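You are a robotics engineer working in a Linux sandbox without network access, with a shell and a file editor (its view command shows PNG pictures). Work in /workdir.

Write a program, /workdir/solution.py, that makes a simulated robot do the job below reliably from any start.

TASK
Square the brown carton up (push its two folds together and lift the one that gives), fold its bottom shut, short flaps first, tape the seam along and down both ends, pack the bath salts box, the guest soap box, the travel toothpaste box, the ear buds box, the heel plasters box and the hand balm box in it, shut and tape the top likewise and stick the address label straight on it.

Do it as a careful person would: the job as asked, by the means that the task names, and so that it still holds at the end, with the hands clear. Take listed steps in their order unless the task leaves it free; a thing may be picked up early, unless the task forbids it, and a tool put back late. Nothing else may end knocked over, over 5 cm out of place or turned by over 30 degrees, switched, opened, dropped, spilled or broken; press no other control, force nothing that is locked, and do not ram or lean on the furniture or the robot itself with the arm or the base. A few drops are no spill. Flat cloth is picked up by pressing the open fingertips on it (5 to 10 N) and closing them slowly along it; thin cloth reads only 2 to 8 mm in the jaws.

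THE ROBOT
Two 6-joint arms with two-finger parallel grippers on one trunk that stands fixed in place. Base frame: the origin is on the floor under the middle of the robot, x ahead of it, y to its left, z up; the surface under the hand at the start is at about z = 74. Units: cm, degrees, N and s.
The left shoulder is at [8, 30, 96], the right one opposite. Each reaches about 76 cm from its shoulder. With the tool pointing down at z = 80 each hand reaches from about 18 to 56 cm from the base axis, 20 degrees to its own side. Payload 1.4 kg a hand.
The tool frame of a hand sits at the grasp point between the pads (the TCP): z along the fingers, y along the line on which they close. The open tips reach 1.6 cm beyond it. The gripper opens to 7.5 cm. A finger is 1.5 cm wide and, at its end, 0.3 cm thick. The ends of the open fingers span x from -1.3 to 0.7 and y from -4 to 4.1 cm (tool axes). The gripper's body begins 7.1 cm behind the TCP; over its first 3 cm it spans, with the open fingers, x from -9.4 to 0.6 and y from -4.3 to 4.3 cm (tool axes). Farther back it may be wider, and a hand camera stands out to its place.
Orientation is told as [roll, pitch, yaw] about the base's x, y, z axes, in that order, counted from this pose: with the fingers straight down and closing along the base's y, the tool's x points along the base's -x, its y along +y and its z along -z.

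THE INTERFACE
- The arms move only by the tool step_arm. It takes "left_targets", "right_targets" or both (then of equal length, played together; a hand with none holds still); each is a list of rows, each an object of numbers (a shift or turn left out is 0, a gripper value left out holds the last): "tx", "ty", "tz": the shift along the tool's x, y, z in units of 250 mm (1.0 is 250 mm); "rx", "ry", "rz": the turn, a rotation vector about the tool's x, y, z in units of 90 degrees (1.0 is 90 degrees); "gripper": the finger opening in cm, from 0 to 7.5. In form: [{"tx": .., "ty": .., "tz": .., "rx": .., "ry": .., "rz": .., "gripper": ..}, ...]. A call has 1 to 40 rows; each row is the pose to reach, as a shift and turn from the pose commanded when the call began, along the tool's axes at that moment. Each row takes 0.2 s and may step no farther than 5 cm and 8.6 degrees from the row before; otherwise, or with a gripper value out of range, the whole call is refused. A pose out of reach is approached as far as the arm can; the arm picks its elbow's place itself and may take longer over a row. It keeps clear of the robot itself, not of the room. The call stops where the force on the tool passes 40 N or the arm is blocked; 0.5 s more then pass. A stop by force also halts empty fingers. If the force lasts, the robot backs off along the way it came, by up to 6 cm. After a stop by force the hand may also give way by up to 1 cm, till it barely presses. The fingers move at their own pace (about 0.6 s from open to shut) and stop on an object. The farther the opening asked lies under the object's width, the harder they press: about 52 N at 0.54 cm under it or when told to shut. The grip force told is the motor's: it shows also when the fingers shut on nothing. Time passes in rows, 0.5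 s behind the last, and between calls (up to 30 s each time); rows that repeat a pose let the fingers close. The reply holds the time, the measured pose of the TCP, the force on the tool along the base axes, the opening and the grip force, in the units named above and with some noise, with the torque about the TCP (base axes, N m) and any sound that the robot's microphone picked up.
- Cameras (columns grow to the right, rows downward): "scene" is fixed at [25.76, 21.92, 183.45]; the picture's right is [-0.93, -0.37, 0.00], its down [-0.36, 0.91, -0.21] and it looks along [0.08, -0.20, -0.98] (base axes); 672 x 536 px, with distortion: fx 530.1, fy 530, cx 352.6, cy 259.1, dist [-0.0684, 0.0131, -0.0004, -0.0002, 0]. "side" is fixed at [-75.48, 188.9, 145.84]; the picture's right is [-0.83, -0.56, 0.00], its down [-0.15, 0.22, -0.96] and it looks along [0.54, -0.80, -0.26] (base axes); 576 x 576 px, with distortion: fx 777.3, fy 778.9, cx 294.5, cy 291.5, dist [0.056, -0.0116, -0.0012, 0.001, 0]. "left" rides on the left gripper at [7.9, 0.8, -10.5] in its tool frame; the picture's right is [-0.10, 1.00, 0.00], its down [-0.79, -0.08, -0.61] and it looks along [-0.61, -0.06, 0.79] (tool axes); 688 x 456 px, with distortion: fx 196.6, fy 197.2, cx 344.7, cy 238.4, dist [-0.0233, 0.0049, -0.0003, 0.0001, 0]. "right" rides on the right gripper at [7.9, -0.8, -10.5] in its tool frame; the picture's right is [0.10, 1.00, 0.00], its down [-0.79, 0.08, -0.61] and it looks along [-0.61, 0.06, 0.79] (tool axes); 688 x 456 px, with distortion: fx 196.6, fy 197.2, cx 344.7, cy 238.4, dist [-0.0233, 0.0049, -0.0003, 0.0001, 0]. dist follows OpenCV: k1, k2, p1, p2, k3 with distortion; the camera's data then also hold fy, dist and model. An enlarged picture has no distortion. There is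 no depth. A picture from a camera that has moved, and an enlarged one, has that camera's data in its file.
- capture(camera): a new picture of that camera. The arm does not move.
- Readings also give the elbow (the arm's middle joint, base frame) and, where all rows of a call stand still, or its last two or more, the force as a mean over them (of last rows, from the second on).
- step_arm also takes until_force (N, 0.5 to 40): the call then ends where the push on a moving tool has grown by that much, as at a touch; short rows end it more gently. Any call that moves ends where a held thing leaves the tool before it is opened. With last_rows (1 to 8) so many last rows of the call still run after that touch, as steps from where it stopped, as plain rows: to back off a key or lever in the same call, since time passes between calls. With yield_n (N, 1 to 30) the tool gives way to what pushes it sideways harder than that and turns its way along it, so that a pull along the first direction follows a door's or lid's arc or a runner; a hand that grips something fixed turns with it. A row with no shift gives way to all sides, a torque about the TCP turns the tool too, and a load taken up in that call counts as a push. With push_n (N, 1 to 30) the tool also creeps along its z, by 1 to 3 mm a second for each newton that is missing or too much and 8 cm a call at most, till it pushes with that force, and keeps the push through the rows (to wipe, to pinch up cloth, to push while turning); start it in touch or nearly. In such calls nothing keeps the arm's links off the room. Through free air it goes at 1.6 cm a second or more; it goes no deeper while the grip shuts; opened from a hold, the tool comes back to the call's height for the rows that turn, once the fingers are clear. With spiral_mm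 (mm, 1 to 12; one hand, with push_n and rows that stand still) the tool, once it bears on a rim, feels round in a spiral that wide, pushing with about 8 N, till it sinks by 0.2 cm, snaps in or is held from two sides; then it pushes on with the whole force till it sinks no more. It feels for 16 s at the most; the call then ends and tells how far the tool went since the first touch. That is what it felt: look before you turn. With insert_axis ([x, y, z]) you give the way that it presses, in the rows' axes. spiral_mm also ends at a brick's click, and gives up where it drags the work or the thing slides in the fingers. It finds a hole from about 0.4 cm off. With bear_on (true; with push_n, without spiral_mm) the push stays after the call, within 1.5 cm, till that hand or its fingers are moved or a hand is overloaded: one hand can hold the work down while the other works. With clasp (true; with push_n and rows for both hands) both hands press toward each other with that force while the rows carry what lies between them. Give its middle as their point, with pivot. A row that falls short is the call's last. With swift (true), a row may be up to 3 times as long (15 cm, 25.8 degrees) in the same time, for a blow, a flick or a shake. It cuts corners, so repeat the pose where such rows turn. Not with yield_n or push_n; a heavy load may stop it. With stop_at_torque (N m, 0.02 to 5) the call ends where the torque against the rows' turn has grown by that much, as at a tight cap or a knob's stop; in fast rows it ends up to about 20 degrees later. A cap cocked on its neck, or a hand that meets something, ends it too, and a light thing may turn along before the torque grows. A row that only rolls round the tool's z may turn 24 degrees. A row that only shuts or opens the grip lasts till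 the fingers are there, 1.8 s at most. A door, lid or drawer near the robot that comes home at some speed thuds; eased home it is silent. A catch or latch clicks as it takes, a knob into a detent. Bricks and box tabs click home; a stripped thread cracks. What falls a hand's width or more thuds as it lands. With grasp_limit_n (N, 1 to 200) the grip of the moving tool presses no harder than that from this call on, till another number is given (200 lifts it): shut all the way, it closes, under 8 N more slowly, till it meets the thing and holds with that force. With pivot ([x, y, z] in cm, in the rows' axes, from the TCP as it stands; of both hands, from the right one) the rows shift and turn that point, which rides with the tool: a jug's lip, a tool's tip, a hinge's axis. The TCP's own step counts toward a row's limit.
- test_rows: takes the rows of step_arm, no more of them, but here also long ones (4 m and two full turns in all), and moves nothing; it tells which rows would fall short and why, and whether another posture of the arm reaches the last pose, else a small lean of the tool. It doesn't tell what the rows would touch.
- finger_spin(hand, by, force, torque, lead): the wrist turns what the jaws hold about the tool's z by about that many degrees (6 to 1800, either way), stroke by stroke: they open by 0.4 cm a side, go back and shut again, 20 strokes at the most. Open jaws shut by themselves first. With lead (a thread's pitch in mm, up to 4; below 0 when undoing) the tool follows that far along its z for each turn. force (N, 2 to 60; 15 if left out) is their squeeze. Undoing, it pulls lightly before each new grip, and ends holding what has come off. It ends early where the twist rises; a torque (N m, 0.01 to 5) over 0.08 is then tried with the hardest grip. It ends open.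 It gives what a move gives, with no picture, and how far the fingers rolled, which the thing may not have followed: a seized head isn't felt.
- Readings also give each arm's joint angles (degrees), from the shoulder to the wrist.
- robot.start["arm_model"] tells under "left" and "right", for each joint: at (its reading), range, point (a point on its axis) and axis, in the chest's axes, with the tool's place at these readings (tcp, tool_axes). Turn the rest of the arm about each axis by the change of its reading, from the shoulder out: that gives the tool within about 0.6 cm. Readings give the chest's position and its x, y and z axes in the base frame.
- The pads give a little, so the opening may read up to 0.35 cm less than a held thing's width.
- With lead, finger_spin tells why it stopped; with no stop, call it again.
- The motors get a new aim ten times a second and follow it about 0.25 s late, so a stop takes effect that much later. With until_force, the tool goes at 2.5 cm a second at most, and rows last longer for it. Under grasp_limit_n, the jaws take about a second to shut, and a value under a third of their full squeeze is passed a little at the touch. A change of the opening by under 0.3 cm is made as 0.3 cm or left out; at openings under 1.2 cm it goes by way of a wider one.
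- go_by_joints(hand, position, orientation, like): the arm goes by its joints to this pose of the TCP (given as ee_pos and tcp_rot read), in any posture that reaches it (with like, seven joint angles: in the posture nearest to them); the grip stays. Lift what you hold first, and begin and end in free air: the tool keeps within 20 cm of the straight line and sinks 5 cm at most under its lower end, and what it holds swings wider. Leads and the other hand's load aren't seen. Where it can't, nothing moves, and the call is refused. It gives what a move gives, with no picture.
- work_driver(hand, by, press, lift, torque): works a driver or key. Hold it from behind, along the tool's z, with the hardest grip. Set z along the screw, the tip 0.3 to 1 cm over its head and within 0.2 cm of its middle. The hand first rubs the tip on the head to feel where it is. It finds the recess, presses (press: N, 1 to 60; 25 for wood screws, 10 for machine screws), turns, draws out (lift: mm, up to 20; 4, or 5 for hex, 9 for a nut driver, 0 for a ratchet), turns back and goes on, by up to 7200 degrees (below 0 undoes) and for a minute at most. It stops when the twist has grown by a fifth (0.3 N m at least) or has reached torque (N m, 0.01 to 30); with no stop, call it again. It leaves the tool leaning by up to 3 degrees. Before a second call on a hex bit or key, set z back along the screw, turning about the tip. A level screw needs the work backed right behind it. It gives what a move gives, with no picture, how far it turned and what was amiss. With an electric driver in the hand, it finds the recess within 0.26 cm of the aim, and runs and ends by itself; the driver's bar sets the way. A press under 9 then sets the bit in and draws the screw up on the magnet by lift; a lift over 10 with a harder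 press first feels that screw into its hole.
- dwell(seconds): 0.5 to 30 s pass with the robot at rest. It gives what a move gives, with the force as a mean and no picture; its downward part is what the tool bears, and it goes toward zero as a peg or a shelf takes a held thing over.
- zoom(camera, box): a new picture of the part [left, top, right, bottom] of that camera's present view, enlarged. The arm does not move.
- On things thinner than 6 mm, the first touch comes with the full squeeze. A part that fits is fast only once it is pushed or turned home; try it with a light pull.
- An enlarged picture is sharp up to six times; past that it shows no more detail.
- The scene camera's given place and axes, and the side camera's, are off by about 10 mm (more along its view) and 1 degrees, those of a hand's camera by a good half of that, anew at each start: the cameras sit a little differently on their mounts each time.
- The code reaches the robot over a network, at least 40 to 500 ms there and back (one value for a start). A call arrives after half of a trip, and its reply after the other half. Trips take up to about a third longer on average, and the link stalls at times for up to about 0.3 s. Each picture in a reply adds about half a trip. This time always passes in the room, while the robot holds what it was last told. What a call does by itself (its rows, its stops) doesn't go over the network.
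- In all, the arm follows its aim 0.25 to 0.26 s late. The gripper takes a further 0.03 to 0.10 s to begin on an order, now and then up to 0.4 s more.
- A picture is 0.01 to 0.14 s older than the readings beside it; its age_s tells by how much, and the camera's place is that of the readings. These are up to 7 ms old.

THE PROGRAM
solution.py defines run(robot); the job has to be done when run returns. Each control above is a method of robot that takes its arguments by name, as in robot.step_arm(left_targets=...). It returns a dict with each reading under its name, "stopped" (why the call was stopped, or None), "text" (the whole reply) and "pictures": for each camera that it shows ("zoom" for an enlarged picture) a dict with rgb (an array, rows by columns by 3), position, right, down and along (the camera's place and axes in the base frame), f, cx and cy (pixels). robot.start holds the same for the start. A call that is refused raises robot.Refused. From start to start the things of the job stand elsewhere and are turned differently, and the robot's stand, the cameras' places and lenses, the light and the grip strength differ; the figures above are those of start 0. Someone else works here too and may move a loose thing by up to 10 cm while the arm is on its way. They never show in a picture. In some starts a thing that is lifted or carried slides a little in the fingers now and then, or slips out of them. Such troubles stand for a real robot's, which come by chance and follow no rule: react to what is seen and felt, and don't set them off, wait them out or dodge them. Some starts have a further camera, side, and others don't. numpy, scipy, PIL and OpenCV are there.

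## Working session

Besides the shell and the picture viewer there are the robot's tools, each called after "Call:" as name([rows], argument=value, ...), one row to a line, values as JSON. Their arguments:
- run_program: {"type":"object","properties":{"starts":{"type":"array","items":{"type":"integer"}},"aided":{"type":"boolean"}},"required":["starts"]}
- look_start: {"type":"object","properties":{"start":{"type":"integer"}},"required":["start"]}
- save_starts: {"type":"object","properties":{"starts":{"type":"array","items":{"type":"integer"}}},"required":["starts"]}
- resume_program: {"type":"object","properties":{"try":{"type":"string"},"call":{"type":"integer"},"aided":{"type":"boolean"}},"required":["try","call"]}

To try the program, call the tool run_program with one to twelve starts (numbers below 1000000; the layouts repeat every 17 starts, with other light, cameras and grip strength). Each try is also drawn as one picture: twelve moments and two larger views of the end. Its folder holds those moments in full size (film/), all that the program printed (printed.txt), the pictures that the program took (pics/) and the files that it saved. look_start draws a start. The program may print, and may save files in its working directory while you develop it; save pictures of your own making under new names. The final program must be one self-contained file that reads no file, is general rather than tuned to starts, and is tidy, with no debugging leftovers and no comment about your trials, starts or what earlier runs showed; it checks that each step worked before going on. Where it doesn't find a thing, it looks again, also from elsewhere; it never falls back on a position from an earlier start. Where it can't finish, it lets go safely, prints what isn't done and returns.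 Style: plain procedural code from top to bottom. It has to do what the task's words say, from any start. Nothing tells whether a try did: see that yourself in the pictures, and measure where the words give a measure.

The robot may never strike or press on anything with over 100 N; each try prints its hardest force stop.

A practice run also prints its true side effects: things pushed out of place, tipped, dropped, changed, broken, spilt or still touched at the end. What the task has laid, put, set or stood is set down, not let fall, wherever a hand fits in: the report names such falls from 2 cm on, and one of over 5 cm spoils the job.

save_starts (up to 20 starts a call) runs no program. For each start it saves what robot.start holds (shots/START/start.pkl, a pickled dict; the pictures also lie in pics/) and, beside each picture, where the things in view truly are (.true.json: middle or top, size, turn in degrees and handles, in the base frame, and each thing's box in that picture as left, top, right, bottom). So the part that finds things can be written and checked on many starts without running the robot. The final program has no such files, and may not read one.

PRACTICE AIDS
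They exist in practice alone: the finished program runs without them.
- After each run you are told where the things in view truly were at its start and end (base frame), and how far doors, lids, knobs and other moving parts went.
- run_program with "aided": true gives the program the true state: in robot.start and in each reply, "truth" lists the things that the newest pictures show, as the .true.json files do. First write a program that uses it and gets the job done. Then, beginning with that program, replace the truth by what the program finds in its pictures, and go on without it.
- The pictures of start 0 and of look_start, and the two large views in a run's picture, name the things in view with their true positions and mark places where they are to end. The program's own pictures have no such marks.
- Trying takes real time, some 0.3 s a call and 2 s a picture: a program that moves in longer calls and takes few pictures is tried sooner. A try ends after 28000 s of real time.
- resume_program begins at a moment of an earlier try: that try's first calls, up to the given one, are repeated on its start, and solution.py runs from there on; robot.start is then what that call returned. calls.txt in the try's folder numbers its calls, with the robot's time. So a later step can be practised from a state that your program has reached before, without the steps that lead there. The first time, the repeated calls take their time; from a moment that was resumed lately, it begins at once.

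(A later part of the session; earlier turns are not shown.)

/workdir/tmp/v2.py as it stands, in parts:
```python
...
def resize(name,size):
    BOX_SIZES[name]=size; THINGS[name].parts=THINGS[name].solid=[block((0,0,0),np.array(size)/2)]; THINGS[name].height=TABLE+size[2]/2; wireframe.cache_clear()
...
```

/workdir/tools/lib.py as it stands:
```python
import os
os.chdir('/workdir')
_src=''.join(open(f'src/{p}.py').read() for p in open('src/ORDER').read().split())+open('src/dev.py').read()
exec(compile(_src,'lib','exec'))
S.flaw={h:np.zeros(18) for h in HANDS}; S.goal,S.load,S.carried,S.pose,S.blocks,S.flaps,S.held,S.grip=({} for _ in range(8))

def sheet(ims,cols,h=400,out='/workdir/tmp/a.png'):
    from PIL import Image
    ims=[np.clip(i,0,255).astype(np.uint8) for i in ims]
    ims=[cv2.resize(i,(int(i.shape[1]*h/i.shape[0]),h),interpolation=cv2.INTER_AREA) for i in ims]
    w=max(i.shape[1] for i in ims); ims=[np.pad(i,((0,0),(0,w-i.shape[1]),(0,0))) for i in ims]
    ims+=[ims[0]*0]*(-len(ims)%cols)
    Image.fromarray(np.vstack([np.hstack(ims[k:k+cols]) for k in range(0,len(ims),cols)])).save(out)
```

View /workdir/runs/149_start240/film.png

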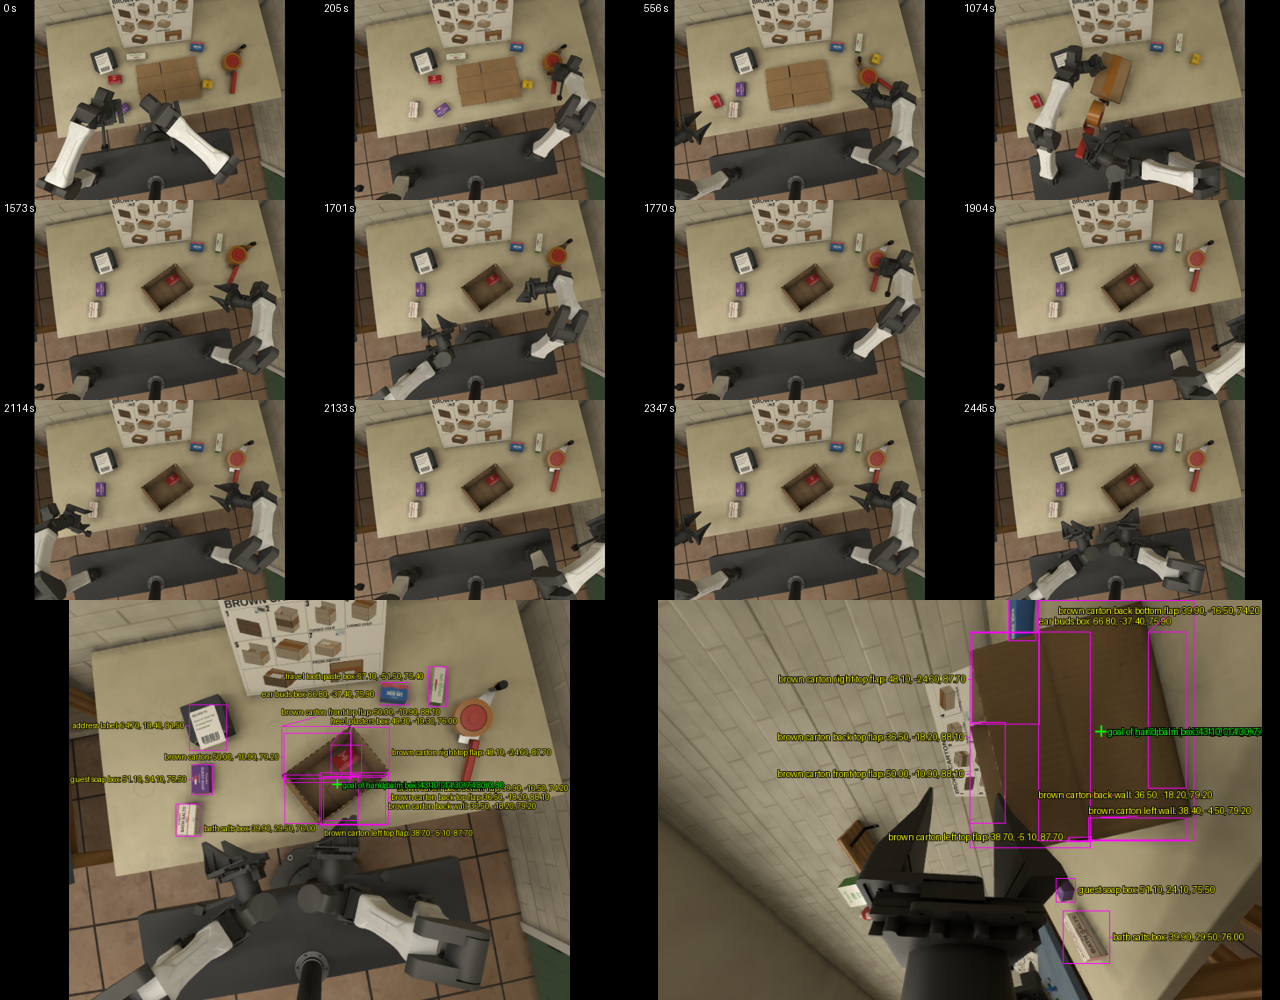

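View /workdir/runs/149_start243/film.png

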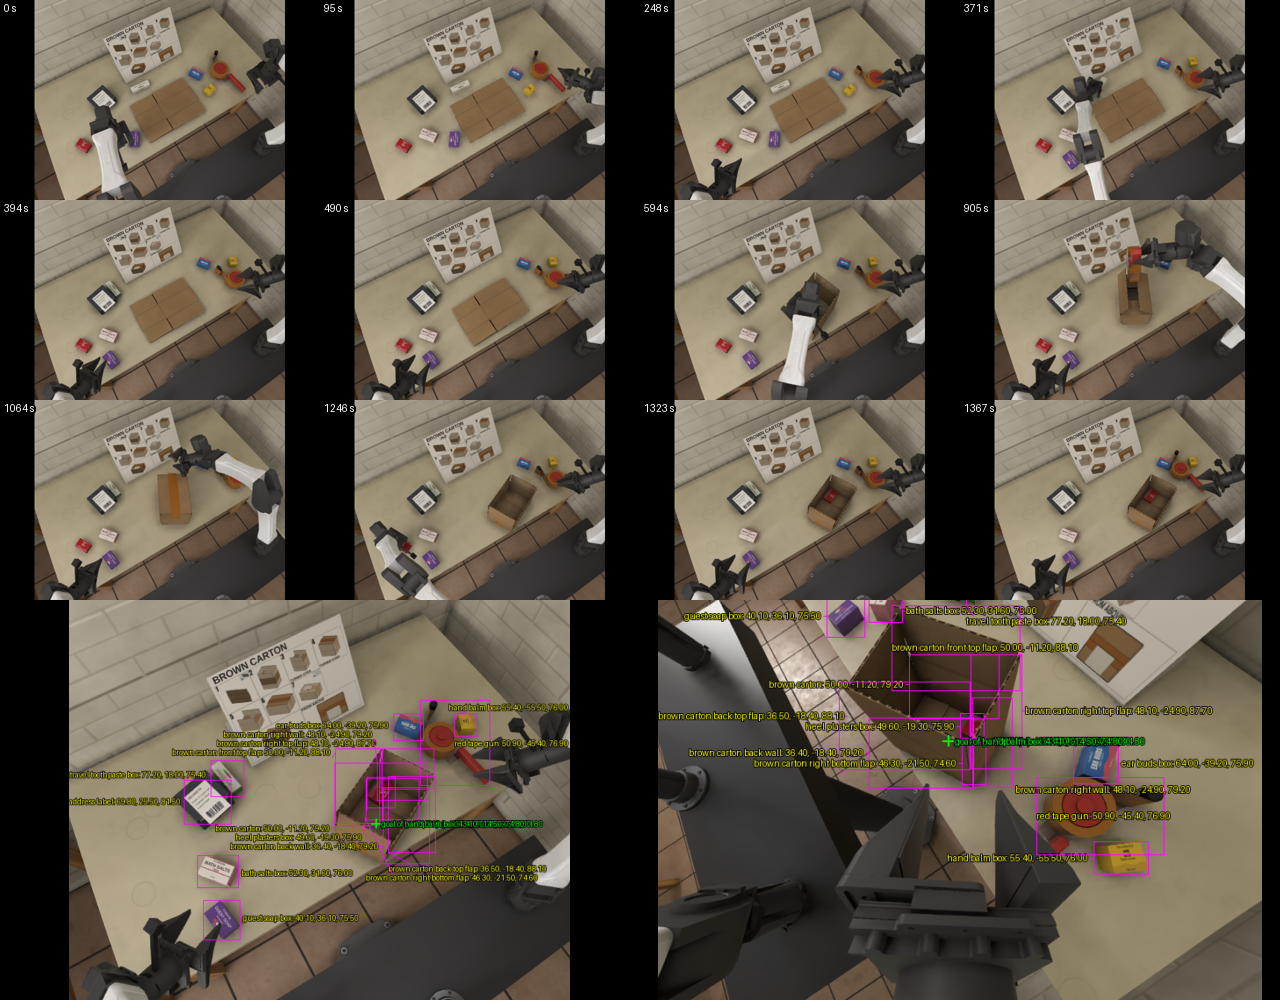

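```bash
cd /workdir && cat src/job.py; grep -n -i "stop" runs/149_start243/calls.txt | cut -c1-260 | head; echo; grep -n -i "stop" runs/149_start240/calls.txt | cut -c1-260 | head; head -3 runs/149_start240/calls.txt | cut -c1-300; wc -l runs/149_start24[03]/calls.txt
```

```text
# ---------------------------------------------------------------- the job

def keep_watch():
    """Look anew at whatever no longer seems to lie where it was."""
    view = shoot("scene")[0]
    for name in ("gun", *SLOTS):
        if name in S.pose and name not in S.packed:
            quality, in_sight = likeness([without_others(view, name)], name)[:, 0]
            if in_sight > 0.3 and quality < 0.38:
                relocate(name)


def clear_table():
    for _ in range(2):
        keep_watch()
        for name in sorted(SLOTS, key=lambda name: -abs(S.pose[name][0][1] + 7)):
            if in_the_way(name):
                move_aside(name)


def facing_up():
    """1 if the carton's top is up, -1 if its bottom is, 0 if it lies on a wall."""
    return round(S.pose["carton"][1][2, 2])


def stand_upside_down():
    if facing_up() == 0:
        raise_carton("bottom", UPSIDE_DOWN_SPOTS)
        stand_by("left")
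        track()
    require(facing_up() == -1, "the carton does not stand on its top")


def set_square():
    carry_by_short_flaps("bottom", spot_pose(UPSIDE_DOWN_SPOTS[0], "bottom"))
    stand_by(*HANDS)
    track()
    require(abs(S.shear - 90) < 9, "the carton is not square")


def fold_long_flaps(end):
    if not shut_enough(end):
        S.bench = seam_spot(end)
        slide_carton(end, S.bench)
        break_long_flaps(end)
    look_at_flaps(LONG_FACES, end)
    require(shut_enough(end), "the long flaps stand too far open")


def turn_over():
    if facing_up() == -1:
        lay_on_side(LYING_SPOTS)
        stand_by("right")
        track()
    if facing_up() == 0:
        raise_carton("top", UPRIGHT_SPOTS)
        stand_by("left")
        track()
    require(facing_up() == 1, "the carton does not stand upright")
    slide_carton("top", spot_pose(PACKING_SPOT, "top"))
    look_at_flaps(SHORT_FACES, "top")


def shut_short_top_flaps():
    for name in SLOTS:
        forget(name)
    fold_short_flaps("top")


def put_label_on():
    if "feeder" not in S.blocks:
        take_label()
    if "left" in S.held:
        stick_label()
    check_label()


STEPS = [("find the things", survey), ("lay the tape gun ready", turn_gun), ("make room", clear_table), ("square the carton up", square_up),
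         ("stand the carton on its top", stand_upside_down), ("set the carton square", set_square),
         ("fold the short bottom flaps", fold_short_flaps, "bottom"), ("fold the long bottom flaps", fold_long_flaps, "bottom"),
         ("tape the bottom", tape_seam, "bottom"), ("turn the carton over", turn_over),
         *((f"pack the {name}", pack_box, name) for name in SLOTS),
         ("fold the short top flaps", shut_short_top_flaps), ("fold the long top flaps", fold_long_flaps, "top"),
         ("tape the top", tape_seam, "top"), ("stick the label on", put_label_on), ("put the tape gun back", return_gun)]


def release(hand):
    """After a mishap: note what has slipped out of a hand, let go of a pinched flap and draw the hand back."""
    if S.held.get(hand, "label") != "label" and gap(hand) < 1.2:
        empty_hand(hand)
        fingers(**{hand: 3.0}, grasp_limit_n=200)
    elif hand not in S.held and S.now[hand + "_grip_force"] > 5 and gap(hand) > 0.1:
        fingers(**{hand: min(gap(hand) + 2.5, 7.5)}, grasp_limit_n=200)
    if clearance(moved(riding(hand), where(hand)), room()) < 2.5:
        draw_back(hand)


def put_back(hand):
    """Set what a hand holds down where it was taken from, and stand by."""
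    name = S.held.get(hand)
    if name == "gun":
        lay_gun(S.former[name])
    elif name in SLOTS:
        set_box_down(hand, S.taken_at, S.former[name])
    stand_by(hand)


def take_stock():
    if S.seen:
        track()
        for name in ("gun", *SLOTS):
            if name not in S.pose and name not in S.packed:
                search(name)
        keep_watch()


def worked(step, *details):
    try:
        step(*details)
        return True
    except Exception as trouble:
        dbg(trouble_text(trouble))
        print(f"Trouble: {trouble}")
        return False


def recover():
    for step, *details in [(rest, 1.0)] + [(step, hand) for step in (release, put_back) for hand in HANDS[::-1]] + [(take_stock,)]:
        worked(step, *details)


def attempt(step, *details):
    """Do a step; after a mishap, get the hands free, look at things anew and try again."""
    for _ in range(5):
        if worked(step, *details):
            return True
        recover()
    return False


def run(robot):
    begin(robot)
    begin_seeing()
    for k, (_, step, *details) in enumerate(STEPS):
        if not attempt(step, *details):
            print("Not done: " + "; ".join(what for what, *_ in STEPS[k:]))
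            if S.home and step is not return_gun:
                attempt(return_gun)
            return
    print("The parcel is packed, taped and labelled.")

1 1.9 s step_arm
2 7.8 s step_arm
3 14.1 s step_arm
 1007 runs/149_start240/calls.txt
  675 runs/149_start243/calls.txt
 1682 total
```

```bash
cd /workdir && awk '$2>335 && $2<400' runs/149_start243/calls.txt | tr '\n' ';'; echo; echo; awk '$2>1500 && $2<1640' runs/149_start240/calls.txt | tr '\n' ';'; echo; ls runs/149_start243/pics | sed -n '150,215p' | grep png | tr '\n' ' '; cat runs/149_start243/pics/$(ls runs/149_start243/pics | grep json | sed -n 80p) | head -c 900; echo; cat tools/dry.py
```

```text
167 335.4 s step_arm;168 340.4 s step_arm;169 340.7 s zoom;170 345.8 s step_arm;171 351.1 s step_arm;172 351.1 s zoom;173 351.3 s zoom;174 351.4 s zoom;175 351.7 s zoom;176 351.8 s zoom;177 351.9 s zoom;178 352.2 s capture;179 355.0 s step_arm;180 360.0 s step_arm;181 362.3 s step_arm;182 362.4 s zoom;183 364.5 s step_arm;184 369.2 s step_arm;185 370.8 s step_arm;186 373.6 s step_arm;187 375.2 s dwell;188 376.8 s step_arm;189 377.5 s step_arm;190 382.6 s step_arm;191 384.4 s step_arm;192 385.2 s go_by_joints;193 385.3 s zoom;194 385.5 s zoom;195 385.6 s zoom;196 385.9 s capture;197 386.0 s capture;198 386.2 s capture;199 386.5 s capture;200 386.6 s capture;201 387.1 s zoom;202 387.2 s zoom;203 387.4 s capture;204 388.4 s capture;205 388.9 s zoom;206 389.0 s zoom;207 389.2 s capture;208 390.2 s zoom;209 390.4 s zoom;210 390.5 s zoom;211 390.8 s capture;212 391.2 s zoom;213 391.4 s zoom;214 391.6 s capture;215 392.7 s capture;216 393.1 s zoom;217 393.3 s zoom;218 393.5 s capture;219 396.2 s step_arm;

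644 1502.8 s step_arm;645 1503.7 s step_arm;646 1503.8 s zoom;647 1504.2 s zoom;648 1504.5 s zoom;649 1504.9 s capture;650 1505.2 s zoom;651 1505.5 s zoom;652 1508.3 s step_arm;653 1514.0 s step_arm;654 1514.1 s zoom;655 1514.4 s zoom;656 1514.7 s zoom;657 1516.7 s step_arm;658 1518.4 s dwell;659 1521.2 s step_arm;660 1526.6 s step_arm;661 1527.5 s step_arm;662 1527.7 s zoom;663 1527.9 s zoom;664 1528.2 s zoom;665 1528.6 s capture;666 1528.9 s zoom;667 1529.2 s zoom;668 1531.0 s step_arm;669 1539.2 s step_arm;670 1541.6 s step_arm;671 1541.8 s zoom;672 1542.0 s zoom;673 1544.5 s step_arm;674 1546.5 s step_arm;675 1547.8 s step_arm;676 1552.6 s step_arm;677 1553.4 s go_by_joints;678 1555.1 s step_arm;679 1556.2 s step_arm;680 1557.9 s step_arm;681 1559.2 s step_arm;682 1565.1 s step_arm;683 1565.3 s zoom;684 1565.5 s zoom;685 1565.9 s capture;686 1566.2 s capture;687 1566.5 s capture;688 1572.2 s step_arm;689 1572.4 s capture;690 1572.8 s capture;691 1578.7 s step_arm;692 1578.9 s capture;693 1579.1 s capture;694 1581.8 s dwell;695 1587.1 s step_arm;696 1592.4 s step_arm;697 1592.6 s zoom;698 1592.8 s zoom;699 1593.2 s zoom;700 1593.5 s capture;701 1593.8 s zoom;702 1594.1 s zoom;703 1595.7 s step_arm;704 1600.8 s step_arm;705 1601.0 s zoom;706 1601.4 s zoom;707 1601.7 s capture;708 1602.0 s capture;709 1602.3 s capture;710 1608.0 s step_arm;711 1608.2 s capture;712 1608.5 s capture;713 1612.6 s step_arm;714 1612.8 s capture;715 1613.1 s capture;716 1619.3 s step_arm;717 1620.5 s step_arm;718 1620.6 s capture;719 1626.8 s step_arm;720 1627.9 s step_arm;721 1628.1 s capture;722 1634.5 s step_arm;723 1639.8 s step_arm;724 1639.9 s capture;
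202_zoom.png 203_zoom.png 204_zoom.png 205_zoom.png 206_scene.png 210_zoom.png 222_zoom.png 223_zoom.png 224_zoom.png 225_scene.png 226_left.png 227_right.png 228_scene.png 229_scene.png 230_zoom.png 231_zoom.png 232_scene.png 233_scene.png 234_zoom.png 235_zoom.png 236_scene.png 237_zoom.png 238_zoom.png 239_zoom.png 240_scene.png 241_zoom.png 242_zoom.png 243_scene.png 244_scene.png 245_zoom.png 246_zoom.png 247_scene.png 253_zoom.png {"position": [60.68, 17.17, 80.14], "right": [0.8541, 0.5177, 0.051], "down": [-0.0654, 0.0095, 0.9978], "along": [0.5161, -0.8555, 0.042], "f": 407.1, "cx": 292.2, "cy": 490.3, "age_s": 0.045}
exec(open('/workdir/tools/lib.py').read())
TRAIL=[]
def play(rows, grip=None, **options):
    for row in rows:
        for h,p in row.items():
            S.sent[h]=p; S.now[h+'_ee_pos']=p[0]; S.now[h+'_tcp_rot']=Rotation.from_matrix(p[1]@TOOL_DOWN).as_euler('xyz',degrees=True)
            TRAIL.append((h,where(h)))
    for h,o in (grip or {}).items(): S.now[h+'_finger_gap']=o
    S.sounds=[]
def load(run,ck):
    S.__dict__.update(pickle.load(open(f'runs/{run}/ck_{ck}.pkl','rb'))[1]); S.quiet=1; S.robot=SimpleNamespace(n=0,truth={}); S.unsure=set()
def recs(path):
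    d=pickle.load(open(path,'rb')); S.__dict__.update(d['prior']); S.quiet=1; S.robot=SimpleNamespace(truth={}); S.__dict__.setdefault('wide',{}); out=[]
    for r in d['rec']:
        S.now=r['now']; out.append(_make_view(r['camera'],dict(r['pic'],rgb=cv2.imdecode(r['pic']['rgb'],1))))
    return out,d
```

```bash
cd /workdir && cat src/motion.py; grep -n "^def " src/plan.py src/kin.py | tr '\n' ' '
```

```text
# ---------------------------------------------------------------- moving the arms

class State:
    """What the program knows: the robot, its last readings and what has been measured."""


S = State()


class Trouble(Exception):
    """A step did not work."""


def require(condition, complaint):
    if not condition:
        raise Trouble(complaint)


def begin(robot):
    S.robot = robot
    S.now = robot.start
    S.flaw = {hand: np.zeros(18) for hand in HANDS}
    S.sent = {hand: read_pose(hand) for hand in HANDS}
    S.lead = {hand: np.zeros(6) for hand in HANDS}
    S.unsure, S.packed, S.awkward = set(), set(), set()
    S.goal, S.load, S.held, S.grip, S.carried, S.pose, S.blocks, S.flaps = ({} for _ in range(8))
    S.shear, S.sounds, S.home, S.seen, S.on_the_way = 2.0, [], None, None, None


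def other(hand):
    return HANDS[hand == "left"]


def read_pose(hand):
    return np.array(S.now[hand + "_ee_pos"], float), rpy(*S.now[hand + "_tcp_rot"])


def sag(q):
    """How far the arm's weight bends the joints beyond their readings."""
    upper, fore, last = np.radians(np.moveaxis(np.cumsum(q[..., 1:4], -1), -1, 0))
    swing = np.radians(q[..., 4])
    return vec(0, 0.49 * np.sin(upper) + 0.37 * np.sin(fore - 0.24), 0, 0.64 * np.sin(last), 0.47 * np.cos(last) * np.sin(swing), 0)


def true_base(hand, flaw):
    """A flaw holds six joint offsets, the camera mount's shift and turn, and the arm base's; the base's told place
    makes up for most of what the offsets would shift a hand that points down."""
    return arm_base(hand) + flaw[12:15] + 0.43 * (flaw[2] + flaw[3]) * X, from_rotvec(np.radians(flaw[15:18] - 0.9 * Y))


def pose_at(hand, q, flaw=None):
    """Where the tool truly is at these joint readings."""
    flaw = S.flaw[hand] if flaw is None else flaw
    (p, R), (base, tilt) = forward(hand, q + sag(q) + flaw[:6]), true_base(hand, flaw)
    return base + (p - arm_base(hand)) @ tilt.T, tilt @ R


def joints_at(hand, pose):
    """The joint readings that put the tool truly at this pose."""
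    base, tilt = true_base(hand, S.flaw[hand])
    q = inverse(hand, arm_base(hand) + (pose[0] - base) @ tilt, tilt.T @ pose[1]) - S.flaw[hand][:6]
    return q - sag(q)


def wrench(push, lever):
    return np.r_[push, np.cross(lever, push) / 100]


def placed(point, R, offset, push=np.zeros(3)):
    """The pose that puts a point riding with the tool at a place, where it exerts a force."""
    return point - R @ offset, R, wrench(push, R @ offset)


def joints_to_send(hand, pose):
    """The joint angles to ask for a true pose; its third part, if any, is a force and torque to exert there."""
    q = joints_at(hand, pose)
    effort = pose[2] if len(pose) > 2 else np.zeros(6)
    if hand in S.load:
        weight, centre = S.load[hand]
        effort = effort + wrench(weight * Z, pose[1] @ centre)
    return q + np.degrees(jacobian(hand, q) @ effort / JOINT_STIFFNESS)


def joint_slack(q):
    """Degrees left before the nearest joint's end; below zero where a pose is out of reach."""
    return np.minimum(q - JOINT_LOW, JOINT_HIGH - q).min(-1)


def slack(hand, pose):
    return joint_slack(joints_at(hand, pose))


def where(hand):
    return pose_at(hand, inverse(hand, *read_pose(hand)))


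def aimed(hand):
    return S.goal.get(hand) or pose_at(hand, inverse(hand, *S.sent[hand]))


def falls_short(hand):
    return aimed(hand)[0] - where(hand)[0]


def gap(hand):
    return S.now[hand + "_finger_gap"]


def between(a, b, t):
    """The pose a fraction t of the way from pose a to pose b."""
    push = sum(share * pose[2] for share, pose in ((1 - t, a), (t, b)) if len(pose) > 2)
    return a[0] + t * (b[0] - a[0]), a[1] @ from_rotvec(t * rotvec(a[1].T @ b[1])), push + np.zeros(6)


def rows_between(pairs, step, swing):
    """How many rows it takes to get from the first to the second pose of all these pairs."""
    count = max(max(norm(b[0] - a[0]) / step, angle_between(a[1], b[1]) / swing) for a, b in pairs)
    return max(1, math.ceil(count - 1e-6))


def as_row(origin, pose):
    shift = origin[1].T @ (pose[0] - origin[0]) / 25.0
    spin = rotvec(origin[1].T @ pose[1]) / (math.pi / 2)
    return dict(zip(("tx", "ty", "tz", "rx", "ry", "rz"), map(float, (*shift, *spin))))


def move(left=None, right=None, step=2.0, swing=6.0, grip=None, hold=0, **options):
    """Lead the hands through lists of true poses.

    Each joint's aim runs ahead by what its friction would hold it back."""
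    paths = {hand: path for hand, path in (("left", left), ("right", right)) if path}
    require(paths and all(slack(hand, pose) > -4 for hand, path in paths.items() for pose in path), "a place is out of reach")
    last = {hand: aimed(hand) for hand in paths}
    joints = {hand: joints_to_send(hand, last[hand]) for hand in paths}
    rows = []
    for k in range(max(len(path) for path in paths.values())):
        goal = {hand: path[min(k, len(path) - 1)] for hand, path in paths.items()}
        count = rows_between([(forward(h, joints[h]), forward(h, joints_to_send(h, goal[h]))) for h in paths], step, swing)
        for i in range(count):
            rows.append({})
            for hand in paths:
                q = joints_to_send(hand, between(last[hand], goal[hand], (i + 1) / count))
                S.lead[hand] = np.clip(S.lead[hand] + 2 * (q - joints[hand]), -JOINT_LAG, JOINT_LAG)
                joints[hand], rows[-1][hand] = q, forward(hand, q + S.lead[hand])
        last = goal
    S.goal.update(last)
    play(rows + rows[-1:] * hold, grip, **options)


def play(rows, grip=None, **options):
    """Send rows of poses, as the motors read them, in as few calls as they allow."""
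    hands, queue, S.sounds = list(rows[0]), [], []
    for before, row in zip([S.sent] + rows, rows):
        count = rows_between([(before[hand], row[hand]) for hand in hands], 4.8, 8.3)
        queue += [{hand: between(before[hand], row[hand], (i + 1) / count)[:2] for hand in hands} for i in range(count)]
    while queue:
        part = list(itertools.takewhile(lambda row: all(angle_between(S.sent[h][1], row[h][1]) < 150 for h in hands), queue[:40]))
        queue = queue[len(part):]
        call = {hand + "_targets": [as_row(S.sent[hand], row[hand]) for row in part] for hand in hands}
        for hand, opening in (grip or {}).items():
            call[hand + "_targets"][0]["gripper"] = float(opening)
        S.now = S.robot.step_arm(**call, **options)
        S.sounds += re.findall(r"\w+", S.now.get("heard") or "")
        misses = [float(cm) + float(degrees) / 4 for cm, degrees in re.findall(r"short by ([\d.]+) cm and ([\d.]+) deg", S.now["text"])]
        if misses:
            S.unsure.update(hands)
        if S.now["stopped"] or max(misses, default=0) > 2.5:
            for hand in hands:
                way = [S.sent[hand]] + [row[hand] for row in part]
                S.sent[hand] = read_pose(hand) if "the measured one" in S.now["text"] else nearest_on(way, read_pose(hand))
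                S.goal.pop(hand, None)
                S.unsure.add(hand)
            raise Trouble("a move was stopped")
        S.sent.update(part[-1])


def reset_aim(hand):
    """After a stop or at a joint's end it is not known just where the motors aim; in free air, tell them anew."""
    p, R = S.sent[hand]
    if joint_slack(inverse(hand, p, R)) < 1:
        return
    angles = Rotation.from_matrix(R @ TOOL_DOWN).as_euler("xyz", degrees=True)
    dbg('reaim', hand, hand in S.unsure, S.held.get(hand), p, falls_short(hand))
    try:
        S.now = S.robot.go_by_joints(hand=hand, position=list(map(float, p)), orientation=list(map(float, angles)))
        dbg('reaimed', falls_short(hand), S.now["stopped"])
        S.unsure.discard(hand)
    except S.robot.Refused:
        pass


def nearest_on(path, pose):
    """The pose on a path that lies nearest to the given one."""
    options = [between(a, b, t)[:2] for a, b in zip(path, path[1:]) for t in np.linspace(0, 1, 11)]
    return min(options, key=lambda o: norm(o[0] - pose[0]) + 0.1 * angle_between(o[1], pose[1]))


def fingers(rows=4, **openings):
    """Open or shut the fingers; their jolt at a touch can stop the call, and then they are told once more."""
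    options = {key: openings.pop(key) for key in list(openings) if key not in HANDS}
    try:
        play([{hand: S.sent[hand] for hand in openings}] * rows, openings, **options)
    except Trouble:
        play([{hand: S.sent[hand] for hand in openings}] * rows, openings, **options)


def rest(seconds=0.5):
    S.now = S.robot.dwell(seconds=seconds)


def settle(tolerance=0.15, **goals):
    """Make up for what the soft joints fall short of these poses, in free air."""
    for _ in range(3):
        paths = {}
        for hand, goal in goals.items():
            p, R = where(hand)
            if norm(goal[0] - p) > tolerance or angle_between(goal[1], R) > 6 * tolerance:
                sent = aimed(hand)
                paths[hand] = [(sent[0] + 0.7 * (goal[0] - p), from_rotvec(0.7 * rotvec(goal[1] @ R.T)) @ sent[1])]
        if not paths:
            return
        move(**paths)
src/plan.py:10:def orientations(): src/plan.py:20:def room(*without): src/plan.py:25:def riding(hand, opening=None): src/plan.py:30:def arm_now(hand): src/plan.py:34:def margin(hand, pose, local, blocks, neighbour=None): src/plan.py:48:def smoothest(hand, stages): src/plan.py:72:def route(a, b, clear): src/plan.py:107:def go(hand, pose, without=()): src/plan.py:134:def park(*hands): src/plan.py:139:def posture(hand, q): src/plan.py:144:def stand_by(*hands): src/plan.py:150:def lift(by, *hands, step=2.0): src/plan.py:154:def backed_off(pose, by=4.5): src/plan.py:158:def way_out(hand, pose, local, blocks, way, far_enough): src/plan.py:169:def draw_back(hand): src/plan.py:181:def first_good(options, judge, enough=1.5): src/kin.py:27:def vec(*parts): src/kin.py:31:def norm(v): src/kin.py:35:def unit(v): src/kin.py:39:def apply(R, v): src/kin.py:43:def transposed(R): src/kin.py:47:def cos_sin(degrees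): src/kin.py:51:def toward(heading): src/kin.py:55:def heading_of(direction): src/kin.py:59:def wrap(degrees, period=360.0): src/kin.py:63:def turn(axis, degrees): src/kin.py:70:def rotvec(R): src/kin.py:74:def from_rotvec(v): src/kin.py:78:def angle_between(A, B): src/kin.py:82:def axes_of(x, y, z): src/kin.py:86:def compose(a, b): src/kin.py:91:def invert(a): src/kin.py:95:def point_of(pose, point): src/kin.py:99:def shifted(pose, by): src/kin.py:103:def grid(*ranges): src/kin.py:108:def pick(pose, k): src/kin.py:112:def rpy(roll, pitch, yaw): src/kin.py:116:def tool(along, closing): src/kin.py:123:def aim(heading, lean, roll=0.0): src/kin.py:128:def arm_base(hand): src/kin.py:132:def arm_chain(hand, q): src/kin.py:145:def forward(hand, q): src/kin.py:150:def inverse(hand, p, R): src/kin.py:167:def jacobian(hand, q): 
```

```bash
cd /workdir && cat src/plan.py; grep -n "JOINT_LOW\|JOINT_HIGH\|JOINT_LAG\|JOINT_STIFF" src/kin.py; grep -n "def seen_from" -A22 src/*.py; grep -n "def return_gun" -B2 -A26 src/*.py; grep -n "def lay_gun" -A22 src/*.py; grep -n "def relocate" -A14 src/*.py
```

```text
# ---------------------------------------------------------------- planning

PARK = {hand: (vec(15, 58 * SIDE[hand], 100), aim(70 * SIDE[hand], 30)) for hand in HANDS}
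WATCH = np.array([40.0, 10, 112, 70, 47, -87])
JOINT_SWEEP = np.array([1.0, 1.0, 0.8, 0.45, 0.35, 0.25])


def orientations():
    """Tool axes spread evenly over all that do not point upward."""
    rings = [(heading, lean) for lean in range(0, 85, 12)
             for heading in np.linspace(0, 360, 1 + int(30 * cos_sin(lean)[1]), endpoint=False)]
    return np.array([aim(heading, lean, heading + np.arange(0, 360, 15.0)) for heading, lean in rings]).reshape(-1, 3, 3)


ORIENTATIONS = orientations()


def room(*without):
    """The blocks of everything that stands about, but for the things named."""
    return [TABLE_TOP, STAND, MAST] + [one for name, blocks in S.blocks.items() if name not in without for one in blocks]


def riding(hand, opening=None):
    """The balls of a hand and of what it carries, in its own frame."""
    return np.vstack([hand_balls(gap(hand) if opening is None else opening), S.carried.get(hand, np.zeros((0, 4)))])


def arm_now(hand):
    return body_balls(hand, where(hand), riding(hand))


def margin(hand, pose, local, blocks, neighbour=None):
    """How much room poses leave: to the joints' ends (a cm for six degrees), to blocks and to other balls."""
    result = np.array(slack(hand, pose) / 6)
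    fine = result > 0
    if fine.any():
        balls = body_balls(hand, [np.broadcast_to(pose[0], fine.shape + (3,))[fine],
                                  np.broadcast_to(pose[1], fine.shape + (3, 3))[fine]], local)
        free = clearance(balls, blocks)
        if neighbour is not None:
            free = np.minimum(free, apart(balls, neighbour) - 1.0)
        result[fine] = np.minimum(result[fine], free)
    return np.where(fine, result, result - 5)


def smoothest(hand, stages):
    """From options (poses and their margins) for each stage of a move, the series that has room and turns least."""
    cost, last, trail = None, None, []
    for poses, margins in stages:
        own = np.maximum(2.0 - margins, 0) ** 2 + 20 * np.maximum(0.3 - margins, 0)
        kept = np.argsort(own)[:1500]
        q = joints_at(hand, pick(poses, kept))[:, 3:] / 30
        before = None
        if last is None:
            cost = own[kept]
        else:
            way = (q * q).sum(1)[:, None] + (last * last).sum(1) - 2 * q @ last.T
            total = cost + way + way ** 2
            before = total.argmin(1)
            cost = total.min(1) + own[kept]
        trail.append((kept, before))
        last = q
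    k, chosen = cost.argmin(), []
    for kept, before in reversed(trail):
        chosen.insert(0, kept[k])
        k = None if before is None else before[k]
    return [pick(poses, k) for (poses, _), k in zip(stages, chosen)], min(m[k] for (_, m), k in zip(stages, chosen))


def route(a, b, clear):
    """Joint angles that lead from a to b through free air: two trees of ways grow till they meet."""
    def span(p, q):
        return abs((q - p) * JOINT_SWEEP).sum(-1)

    def steps(p, q, size=2.5):
        return np.linspace(p, q, 2 + int(span(p, q) / size))[1:]

    def grow(tree, q):
        way = tree[np.argmin(span(np.array([way[-1] for way in tree]), q))]
        line = steps(way[-1], q)
        free = np.argmin(np.r_[clear(line), False])
        if free:
            tree.append(way + [line[-1 if free == len(line) else free * 2 // 3]])
        return free == len(line)

    def shortened(way):
        points, corners = [q for pair in zip(way, way[1:]) for q in steps(*pair, 12.0)], way[:1]
        while points:
            k = next((k for k in range(len(points) - 1, 0, -1) if clear(steps(corners[-1], points[k])).all()), 0)
            corners, points = corners + [points[k]], points[k + 1:]
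        return corners

    rng, trees = np.random.default_rng(0), [[[a]], [[b]]]
    for k in range(500):
        own, opposite = trees[k % 2], trees[1 - k % 2]
        if grow(own, opposite[-1][-1]):
            return shortened(shortened(trees[1][-1] + trees[0][-1][-2::-1])[::-1])[1:]
        samples = own[rng.integers(len(own))][-1] + rng.normal(0, rng.choice((4, 10, 22)), (12, 6)) / np.sqrt(JOINT_SWEEP)
        samples = np.clip(samples, JOINT_LOW + 4, JOINT_HIGH - 4)
        for q in samples[clear(samples)][:2]:
            grow(own, q)
    return []


def go(hand, pose, without=()):
    """Go to a pose by the joints, keeping clear of the room and of the other arm."""
    require(slack(hand, pose) > -2, "a place is out of reach")
    blocks, local = room(*without), riding(hand)
    neighbour = arm_now(other(hand))
    ends = np.array([joints_at(hand, aimed(hand)), joints_at(hand, pose)])

    def distance(q):
        balls = body_balls(hand, pose_at(hand, q), local)
        return np.minimum(clearance(balls, blocks), apart(balls, neighbour) - 1.0)

    def clear(q):
        near_ends = at_ends + 0.15 * abs((q[:, None] - ends) * JOINT_SWEEP).sum(-1)
        return (distance(q) >= np.minimum(wanted, near_ends.min(1))) & (slack(hand, pose_at(hand, q)) > least_slack)

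    at_ends, least_slack = distance(ends) - 0.3, min(-3, slack(hand, pose_at(hand, ends[0])) - 1)
    for wanted in (2.0, 1.3, 0.7, 0.1):
        corners = [ends[0]] + route(*ends, clear)
        if corners[1:]:
            break
    require(corners[1:], "the arm finds no free way")
    path = [pose_at(hand, q) for a, b in zip(corners, corners[1:]) for q in np.linspace(a, b, 2 + int(abs(b - a).max() / 4))[1:]]
    move(**{hand: path[:-1] + [pose]}, step=4.0, swing=7.5)
    if hand in S.unsure or norm(falls_short(hand)) > 0.55:
        reset_aim(hand)


def park(*hands):
    for hand in hands:
        go(hand, PARK[hand])


def posture(hand, q):
    """A hand's pose at joint angles that are told for the left arm."""
    return forward(hand, q * np.where(np.isin(range(6), (0, 4, 5)), SIDE[hand], 1))


def stand_by(*hands):
    """Wait beside the work, with the hand's camera on it."""
    for hand in hands:
        go(hand, posture(hand, WATCH))


def lift(by, *hands, step=2.0):
    move(**{hand: [shifted(aimed(hand)[:2], by)] for hand in hands}, step=step)


def backed_off(pose, by=4.5):
    return pose[0] - by * pose[1][..., 2], pose[1]


def way_out(hand, pose, local, blocks, way, far_enough):
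    """Poses that take a hand out of a tight place, each where it has most room."""
    rng, path = np.random.default_rng(0), [pose[:2]]
    shifts, spins = np.cross(rng.normal(0, 0.45, (300, 3)), way), rng.normal(0, 0.055, (300, 3))
    while not far_enough(path[-1]) and len(path) < 30:
        options = path[-1][0] + 1.2 * way + shifts, from_rotvec(spins) @ path[-1][1]
        margins = margin(hand, options, local, blocks, arm_now(other(hand)))
        path.append(pick(options, np.argmax(np.minimum(margins, 2.5) - 0.1 * norm(shifts) - norm(spins))))
    return path


def draw_back(hand):
    """Take a hand away from whatever it may touch."""
    start, local, blocks = where(hand), riding(hand), room()

    def free(pose):
        return norm(pose[0] - start[0]) > 3 and clearance(moved(local, pose), blocks) > 2.5

    paths = [way_out(hand, start, local, blocks, unit(up * Z - start[1][:, 2]), free)[:14] for up in (0.1, 1.0, 10.0)]
    best = max(paths, key=lambda path: sum(min(margin(hand, pose, local, blocks), 2.0) - 2.2 for pose in path))
    move(**{hand: list(itertools.takewhile(lambda pose: slack(hand, pose) > -3, best))}, step=1.2)


def first_good(options, judge, enough=1.5):
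    """The first option whose margin is enough, or else the one with the best."""
    judged = []
    for option in options:
        judged.append((judge(option), option))
        if judged[-1][0] >= enough:
            break
    dbg('first_good', len(judged), max(one[0] for one in judged))
    return max(judged, key=lambda one: one[0])[1]
21:JOINT_LOW = np.array([-140.0, -88.0, 22.0, -88.0, -88.0, -118.0])
22:JOINT_HIGH = np.array([140.0, 118.0, 175.0, 88.0, 88.0, 118.0])
23:JOINT_STIFFNESS = np.array([80.0, 80.0, 80.0, 11.0, 11.0, 11.0])
24:JOINT_LAG = np.array([0.24, 0.55, 0.55, 0.5, 0.45, 0.4])
src/find.py:324:def seen_from(hand, name):
src/find.py-325-    """The move that takes a thing to where the hand over it sees it, which also makes up for that arm's errors."""
src/find.py-326-    before, spread = S.pose[name], np.array([1.0, 1.0, 0.4, 0, 0, 4])
src/find.py-327-    views = shoot(hand, surroundings(name))
src/find.py-328-    if views:
src/find.py-329-        climb(lambda changes: outline_score(views, [name], changes), name, spread)
src/find.py-330-        fit, seen = snap_to_edges(views, [name], {name: spread})[name], S.pose[name]
src/find.py-331-        note(name, before)
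src/find.py-332-        dbg('seen from', hand, fit * 100, seen[0] - before[0], angle_between(seen[1], before[1]))
src/find.py-333-        if fit > 0.6 and norm(seen[0] - before[0]) < 2.4 and angle_between(seen[1], before[1]) < 8:
src/find.py-334-            return compose(seen, invert(before))
src/find.py-335-    return stayed(name)
src/find.py-336-
src/find.py-337-
src/find.py-338-def swing_flap(views, flap):
src/find.py-339-    """Set a flap to the angle at which the views show its edges best."""
src/find.py-340-    others, now = others_than("carton"), S.flaps.get(flap, 0.0)
src/find.py-341-    own = wireframe("carton")[1][0] == 3 + CARTON_PARTS.index(flap)
src/find.py-342-
src/find.py-343-    def support(angle):
src/find.py-344-        change = np.r_[np.zeros(7), [(angle - now) * (one == flap) for one in FLAPS]]
src/find.py-345-        profiles = [edge_profiles(view, "carton", {"carton": change}, 0.4, others) for view in views]
src/find.py-346-        contrast = np.concatenate([contrast[own[k], 4:-4].max(1) for k, _, contrast, _, _ in profiles])
src/tape.py-84-
src/tape.py-85-
src/tape.py:86:def return_gun():
src/tape.py-87-    fetch_gun(handiest_grip(S.home))
src/tape.py-88-    lay_gun(S.home)
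src/tape.py-89-    stand_by("right")
src/tape.py-90-    relocate("gun")
src/tape.py-91-    require(norm(S.pose["gun"][0] - S.home[0]) < 3 and angle_between(S.pose["gun"][1], S.home[1]) < 15, "the gun is not back")
src/tape.py-92-
src/tape.py-93-
src/tape.py-94-def gun_axes(travel, tilt):
src/tape.py-95-    """The gun upright over its roller, its handle tilted ahead by an angle."""
src/tape.py-96-    c, s = cos_sin(tilt)
src/tape.py-97-    return axes_of(-s * travel - c * Z, s * Z - c * travel, np.cross(Z, travel))
src/tape.py-98-
src/tape.py-99-
src/tape.py-100-def roller_spot(along, down):
src/tape.py-101-    """The roller's middle when it lies at a distance along the seam and below its place on top of the carton."""
src/tape.py-102-    return S.pose["carton"][0] + along * seam_direction() + (HIGH + WALL / 2 + ROLLER_RADIUS - down) * Z
src/tape.py-103-
src/tape.py-104-
src/tape.py-105-def rolling(along, down, tilt, push=np.zeros(3)):
src/tape.py-106-    """The right hand's pose with the gun's roller at a place on the seam, where it exerts a force."""
src/tape.py-107-    grip = S.grip.get("right", TAPING_GRIP)
src/tape.py-108-    return placed(roller_spot(along, down), gun_axes(seam_direction(), tilt) @ grip[1], point_of(invert(grip), ROLLER), push)
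src/tape.py-109-
src/tape.py-110-
src/tape.py-111-def hand_with_gun():
src/tape.py-112-    return np.vstack([hand_balls(2.2), moved(GUN_BALLS, invert(TAPING_GRIP))])
src/tape.py:50:def lay_gun(target):
src/tape.py-51-    pose = compose(target, S.grip["right"])
src/tape.py-52-    go("right", shifted(pose, 2.5 * Z))
src/tape.py-53-    move(right=[pose], step=0.6)
src/tape.py-54-    S.load.clear()
src/tape.py-55-    move(right=[pose], hold=1)
src/tape.py-56-    let_go("right", target, 5.5)
src/tape.py-57-    move(right=[backed_off(pose, 6)])
src/tape.py-58-
src/tape.py-59-
src/tape.py-60-def turn_gun():
src/tape.py-61-    """Lay the gun down aside, turned so that it can be taken either way round."""
src/tape.py-62-    def judge(pose):
src/tape.py-63-        balls = moved(GUN_BALLS, pose)
src/tape.py-64-        to_edges = (balls[:, 0] - balls[:, 3]).min() - S.near_edge + 4, 69 + balls[:, 1].min()
src/tape.py-65-        return min(clearance(balls, room("gun")[1:] + work_area()), *to_edges, *(at_gun(pose, grip) for grip in grips))
src/tape.py-66-
src/tape.py-67-    relocate("gun")
src/tape.py-68-    take_gun(handiest_grip(S.pose["gun"]))
src/tape.py-69-    grips = PLAIN_GRIP, TAPING_GRIP, S.grip["right"], handiest_grip(S.home)
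src/tape.py-70-    places = [(vec(x, y, THINGS["gun"].height), turn(Z, yaw))
src/tape.py-71-              for x, y, yaw in zip(*grid(range(34, 56, 3), range(-58, -41, 3), range(35, 86, 10)))]
src/tape.py-72-    target = first_good(sorted(places, key=lambda pose: norm(pose[0] - (42, -54, 77))), judge, 2.0)
src/dev.py:243:def relocate(name):
src/dev.py-244-    if name == 'carton' or not hasattr(S.robot, 'union'): return _relocate(name)
src/dev.py-245-    S.robot.union = {}; REC.clear(); prior = state_copy()
src/dev.py-246-    result = _relocate(name)
src/dev.py-247-    print(S.robot.n, 'SEEN', errors(S.robot.union, [name]), 'moved', norm(S.pose[name][0] - prior['pose'].get(name, S.pose[name])[0]).round(1))
src/dev.py-248-    dump('relocate', prior=prior, thing=name)
src/dev.py-249-    return result
src/dev.py-250-
src/dev.py-251-
src/dev.py-252-def look_in_hand(hand, *a):
src/dev.py-253-    S.robot.union = {}; REC.clear(); prior = state_copy(); name = S.held[hand]
src/dev.py-254-    _look_in_hand(hand, *a)
src/dev.py-255-    t = {NAMES.get(k, k): t for k, t in S.robot.union.items()}.get(name)
src/dev.py-256-    at = lambda grip: compose(where(hand), invert(grip))
src/dev.py-257-    if t: print(S.robot.n, 'INHAND', name, 'prior', (at(prior['grip'][hand])[0] - t['centre']).round(1), 'seen', (at(S.grip[hand])[0] - t['centre']).round(1), 'turned', angle_between(prior['grip'][hand][1], S.grip[hand][1]).round(1))
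--
src/find.py:303:def relocate(name):
src/find.py-304-    """Look anew at a thing that lies on the table; gives the shift and turn by which it was found off."""
src/find.py-305-    before = S.pose.get(name) or S.former[name]
src/find.py-306-    if name == "carton":
src/find.py-307-        track()
src/find.py-308-    elif name not in S.pose or not still_there(name):
src/find.py-309-        search(name)
src/find.py-310-    return compose(S.pose[name], invert(before))
src/find.py-311-
src/find.py-312-
src/find.py-313-def stayed(name):
src/find.py-314-    """Look at a thing that a hand has come near to; gives the small move of it that was seen."""
src/find.py-315-    before, goals = S.pose[name], {hand: aimed(hand) for hand in HANDS}
src/find.py-316-    moved_by = relocate(name)
src/find.py-317-    require(norm(S.pose[name][0] - before[0]) < 1.2 and angle_between(S.pose[name][1], before[1]) < 8, f"the {name} has moved")
```

```bash
cd /workdir && cat > tools/mont2.py <<'E'
import sys,glob,cv2,numpy as np,os
out,run,a,b=sys.argv[1:5]
fs=[f for f in sorted(glob.glob(f'runs/{run}/pics/*.png'),key=lambda f:int(os.path.basename(f).split('_')[0])) if int(a)<=int(os.path.basename(f).split('_')[0])<=int(b)]
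T=[]
for f in fs[:20]:
    im=cv2.imread(f); s=min(320/im.shape[1],250/im.shape[0]); im=cv2.resize(im,None,fx=s,fy=s,interpolation=cv2.INTER_AREA)
    t=np.zeros((252,322,3),np.uint8); t[:im.shape[0],:im.shape[1]]=im; cv2.putText(t,os.path.basename(f),(3,14),0,0.5,(0,255,255),1); T.append(t)
while len(T)%5: T.append(T[0]*0)
cv2.imwrite(out,np.vstack([np.hstack(T[i:i+5]) for i in range(0,len(T),5)]))
E
ls runs/149_start243/pics | grep png | tr '\n' ' ' | cut -c1-1500; echo; ls runs/149_start240/pics | grep png | sort -n | awk -F_ '$1>630 && $1<720' | tr '\n' ' '; python3 tools/mont2.py tmp/m243.png 149_start243 165 200; python3 tools/mont2.py tmp/m240.png 149_start240 660 690
```

```text
000_left.png 000_right.png 000_scene.png 000_side.png 005_scene.png 010_left.png 016_left.png 021_left.png 025_left.png 028_left.png 033_left.png 037_left.png 042_left.png 049_right.png 055_right.png 060_right.png 064_right.png 067_right.png 072_right.png 076_right.png 081_right.png 084_zoom.png 086_zoom.png 089_zoom.png 090_zoom.png 102_zoom.png 103_zoom.png 104_zoom.png 105_scene.png 106_left.png 107_right.png 108_scene.png 109_zoom.png 110_zoom.png 114_zoom.png 115_zoom.png 128_zoom.png 129_zoom.png 130_scene.png 131_zoom.png 132_zoom.png 133_zoom.png 134_scene.png 138_zoom.png 149_zoom.png 150_zoom.png 151_zoom.png 152_zoom.png 153_zoom.png 154_zoom.png 155_scene.png 158_zoom.png 168_zoom.png 169_zoom.png 170_zoom.png 171_zoom.png 172_scene.png 176_zoom.png 177_zoom.png 178_zoom.png 179_scene.png 180_left.png 181_right.png 186_zoom.png 187_zoom.png 188_zoom.png 189_scene.png 190_scene.png 191_zoom.png 192_zoom.png 193_zoom.png 196_zoom.png 200_zoom.png 201_zoom.png 202_zoom.png 203_zoom.png 204_zoom.png 205_zoom.png 206_scene.png 210_zoom.png 222_zoom.png 223_zoom.png 224_zoom.png 225_scene.png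 226_left.png 227_right.png 228_scene.png 229_scene.png 230_zoom.png 231_zoom.png 232_scene.png 233_scene.png 234_zoom.png 235_zoom.png 236_scene.png 237_zoom.png 238_zoom.png 239_zoom.png 240_scene.png 241_zoom.png 242_zoom.png 243_scene.png 244_scene.png 245_zoom.png 246_zoom.png 247_scene.png 253_zoom.png 254_zoom.png 255_zoom.png 262_zoom.png 263_zoom.png 264_zoom.png 265_scene.

635_zoom.png 636_zoom.png 637_zoom.png 638_zoom.png 639_zoom.png 640_zoom.png 643_zoom.png 644_zoom.png 645_zoom.png 651_zoom.png 652_zoom.png 653_zoom.png 654_scene.png 655_zoom.png 656_zoom.png 659_zoom.png 660_zoom.png 661_zoom.png 667_zoom.png 668_zoom.png 669_zoom.png 670_scene.png 671_zoom.png 672_zoom.png 675_zoom.png 676_zoom.png 677_zoom.png 683_zoom.png 684_zoom.png 685_zoom.png 686_scene.png 687_zoom.png 688_zoom.png 691_zoom.png 692_zoom.png 693_zoom.png 699_zoom.png 700_zoom.png 701_zoom.png 702_scene.png 703_zoom.png 704_zoom.png 707_zoom.png 708_zoom.png 709_zoom.png 715_zoom.png 716_zoom.png 717_zoom.png 718_scene.png 719_zoom.png 
```

```bash
cd /workdir && python3 tools/mont2.py tmp/m243.png 149_start243 196 231; ls runs/149_start240/pics | grep png | sort -n | awk -F_ '$1>719 && $1<860' | tr '\n' ' '; grep -c "zoom\|capture" runs/149_start240/calls.txt; awk '$1<=672' runs/149_start240/calls.txt | grep -c "zoom\|capture"; ls runs/149_start240/pics | grep png | sort -n | grep -v ^000 | sed -n "$(awk '$1<=672' runs/149_start240/calls.txt | grep -c 'zoom\|capture')p"
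```

```text
720_zoom.png 724_zoom.png 725_zoom.png 736_zoom.png 737_zoom.png 738_scene.png 739_left.png 740_right.png 742_left.png 743_scene.png 745_right.png 746_scene.png 750_zoom.png 751_zoom.png 752_zoom.png 753_scene.png 754_zoom.png 755_zoom.png 758_zoom.png 759_zoom.png 760_scene.png 761_left.png 762_right.png 764_left.png 765_scene.png 767_right.png 768_scene.png 771_left.png 774_right.png 777_left.png 780_left.png 782_right.png 784_left.png 787_left.png 789_left.png 793_left.png 796_right.png 803_zoom.png 804_zoom.png 805_zoom.png 806_scene.png 807_left.png 808_right.png 810_left.png 811_scene.png 813_right.png 814_scene.png 815_scene.png 816_zoom.png 817_zoom.png 818_scene.png 819_left.png 820_right.png 822_left.png 823_scene.png 825_right.png 826_scene.png 829_zoom.png 830_zoom.png 831_scene.png 832_left.png 833_right.png 835_left.png 836_scene.png 838_right.png 839_scene.png 842_left.png 845_right.png 848_left.png 851_left.png 853_right.png 855_left.png 858_left.png 398
237
725_zoom.png
```

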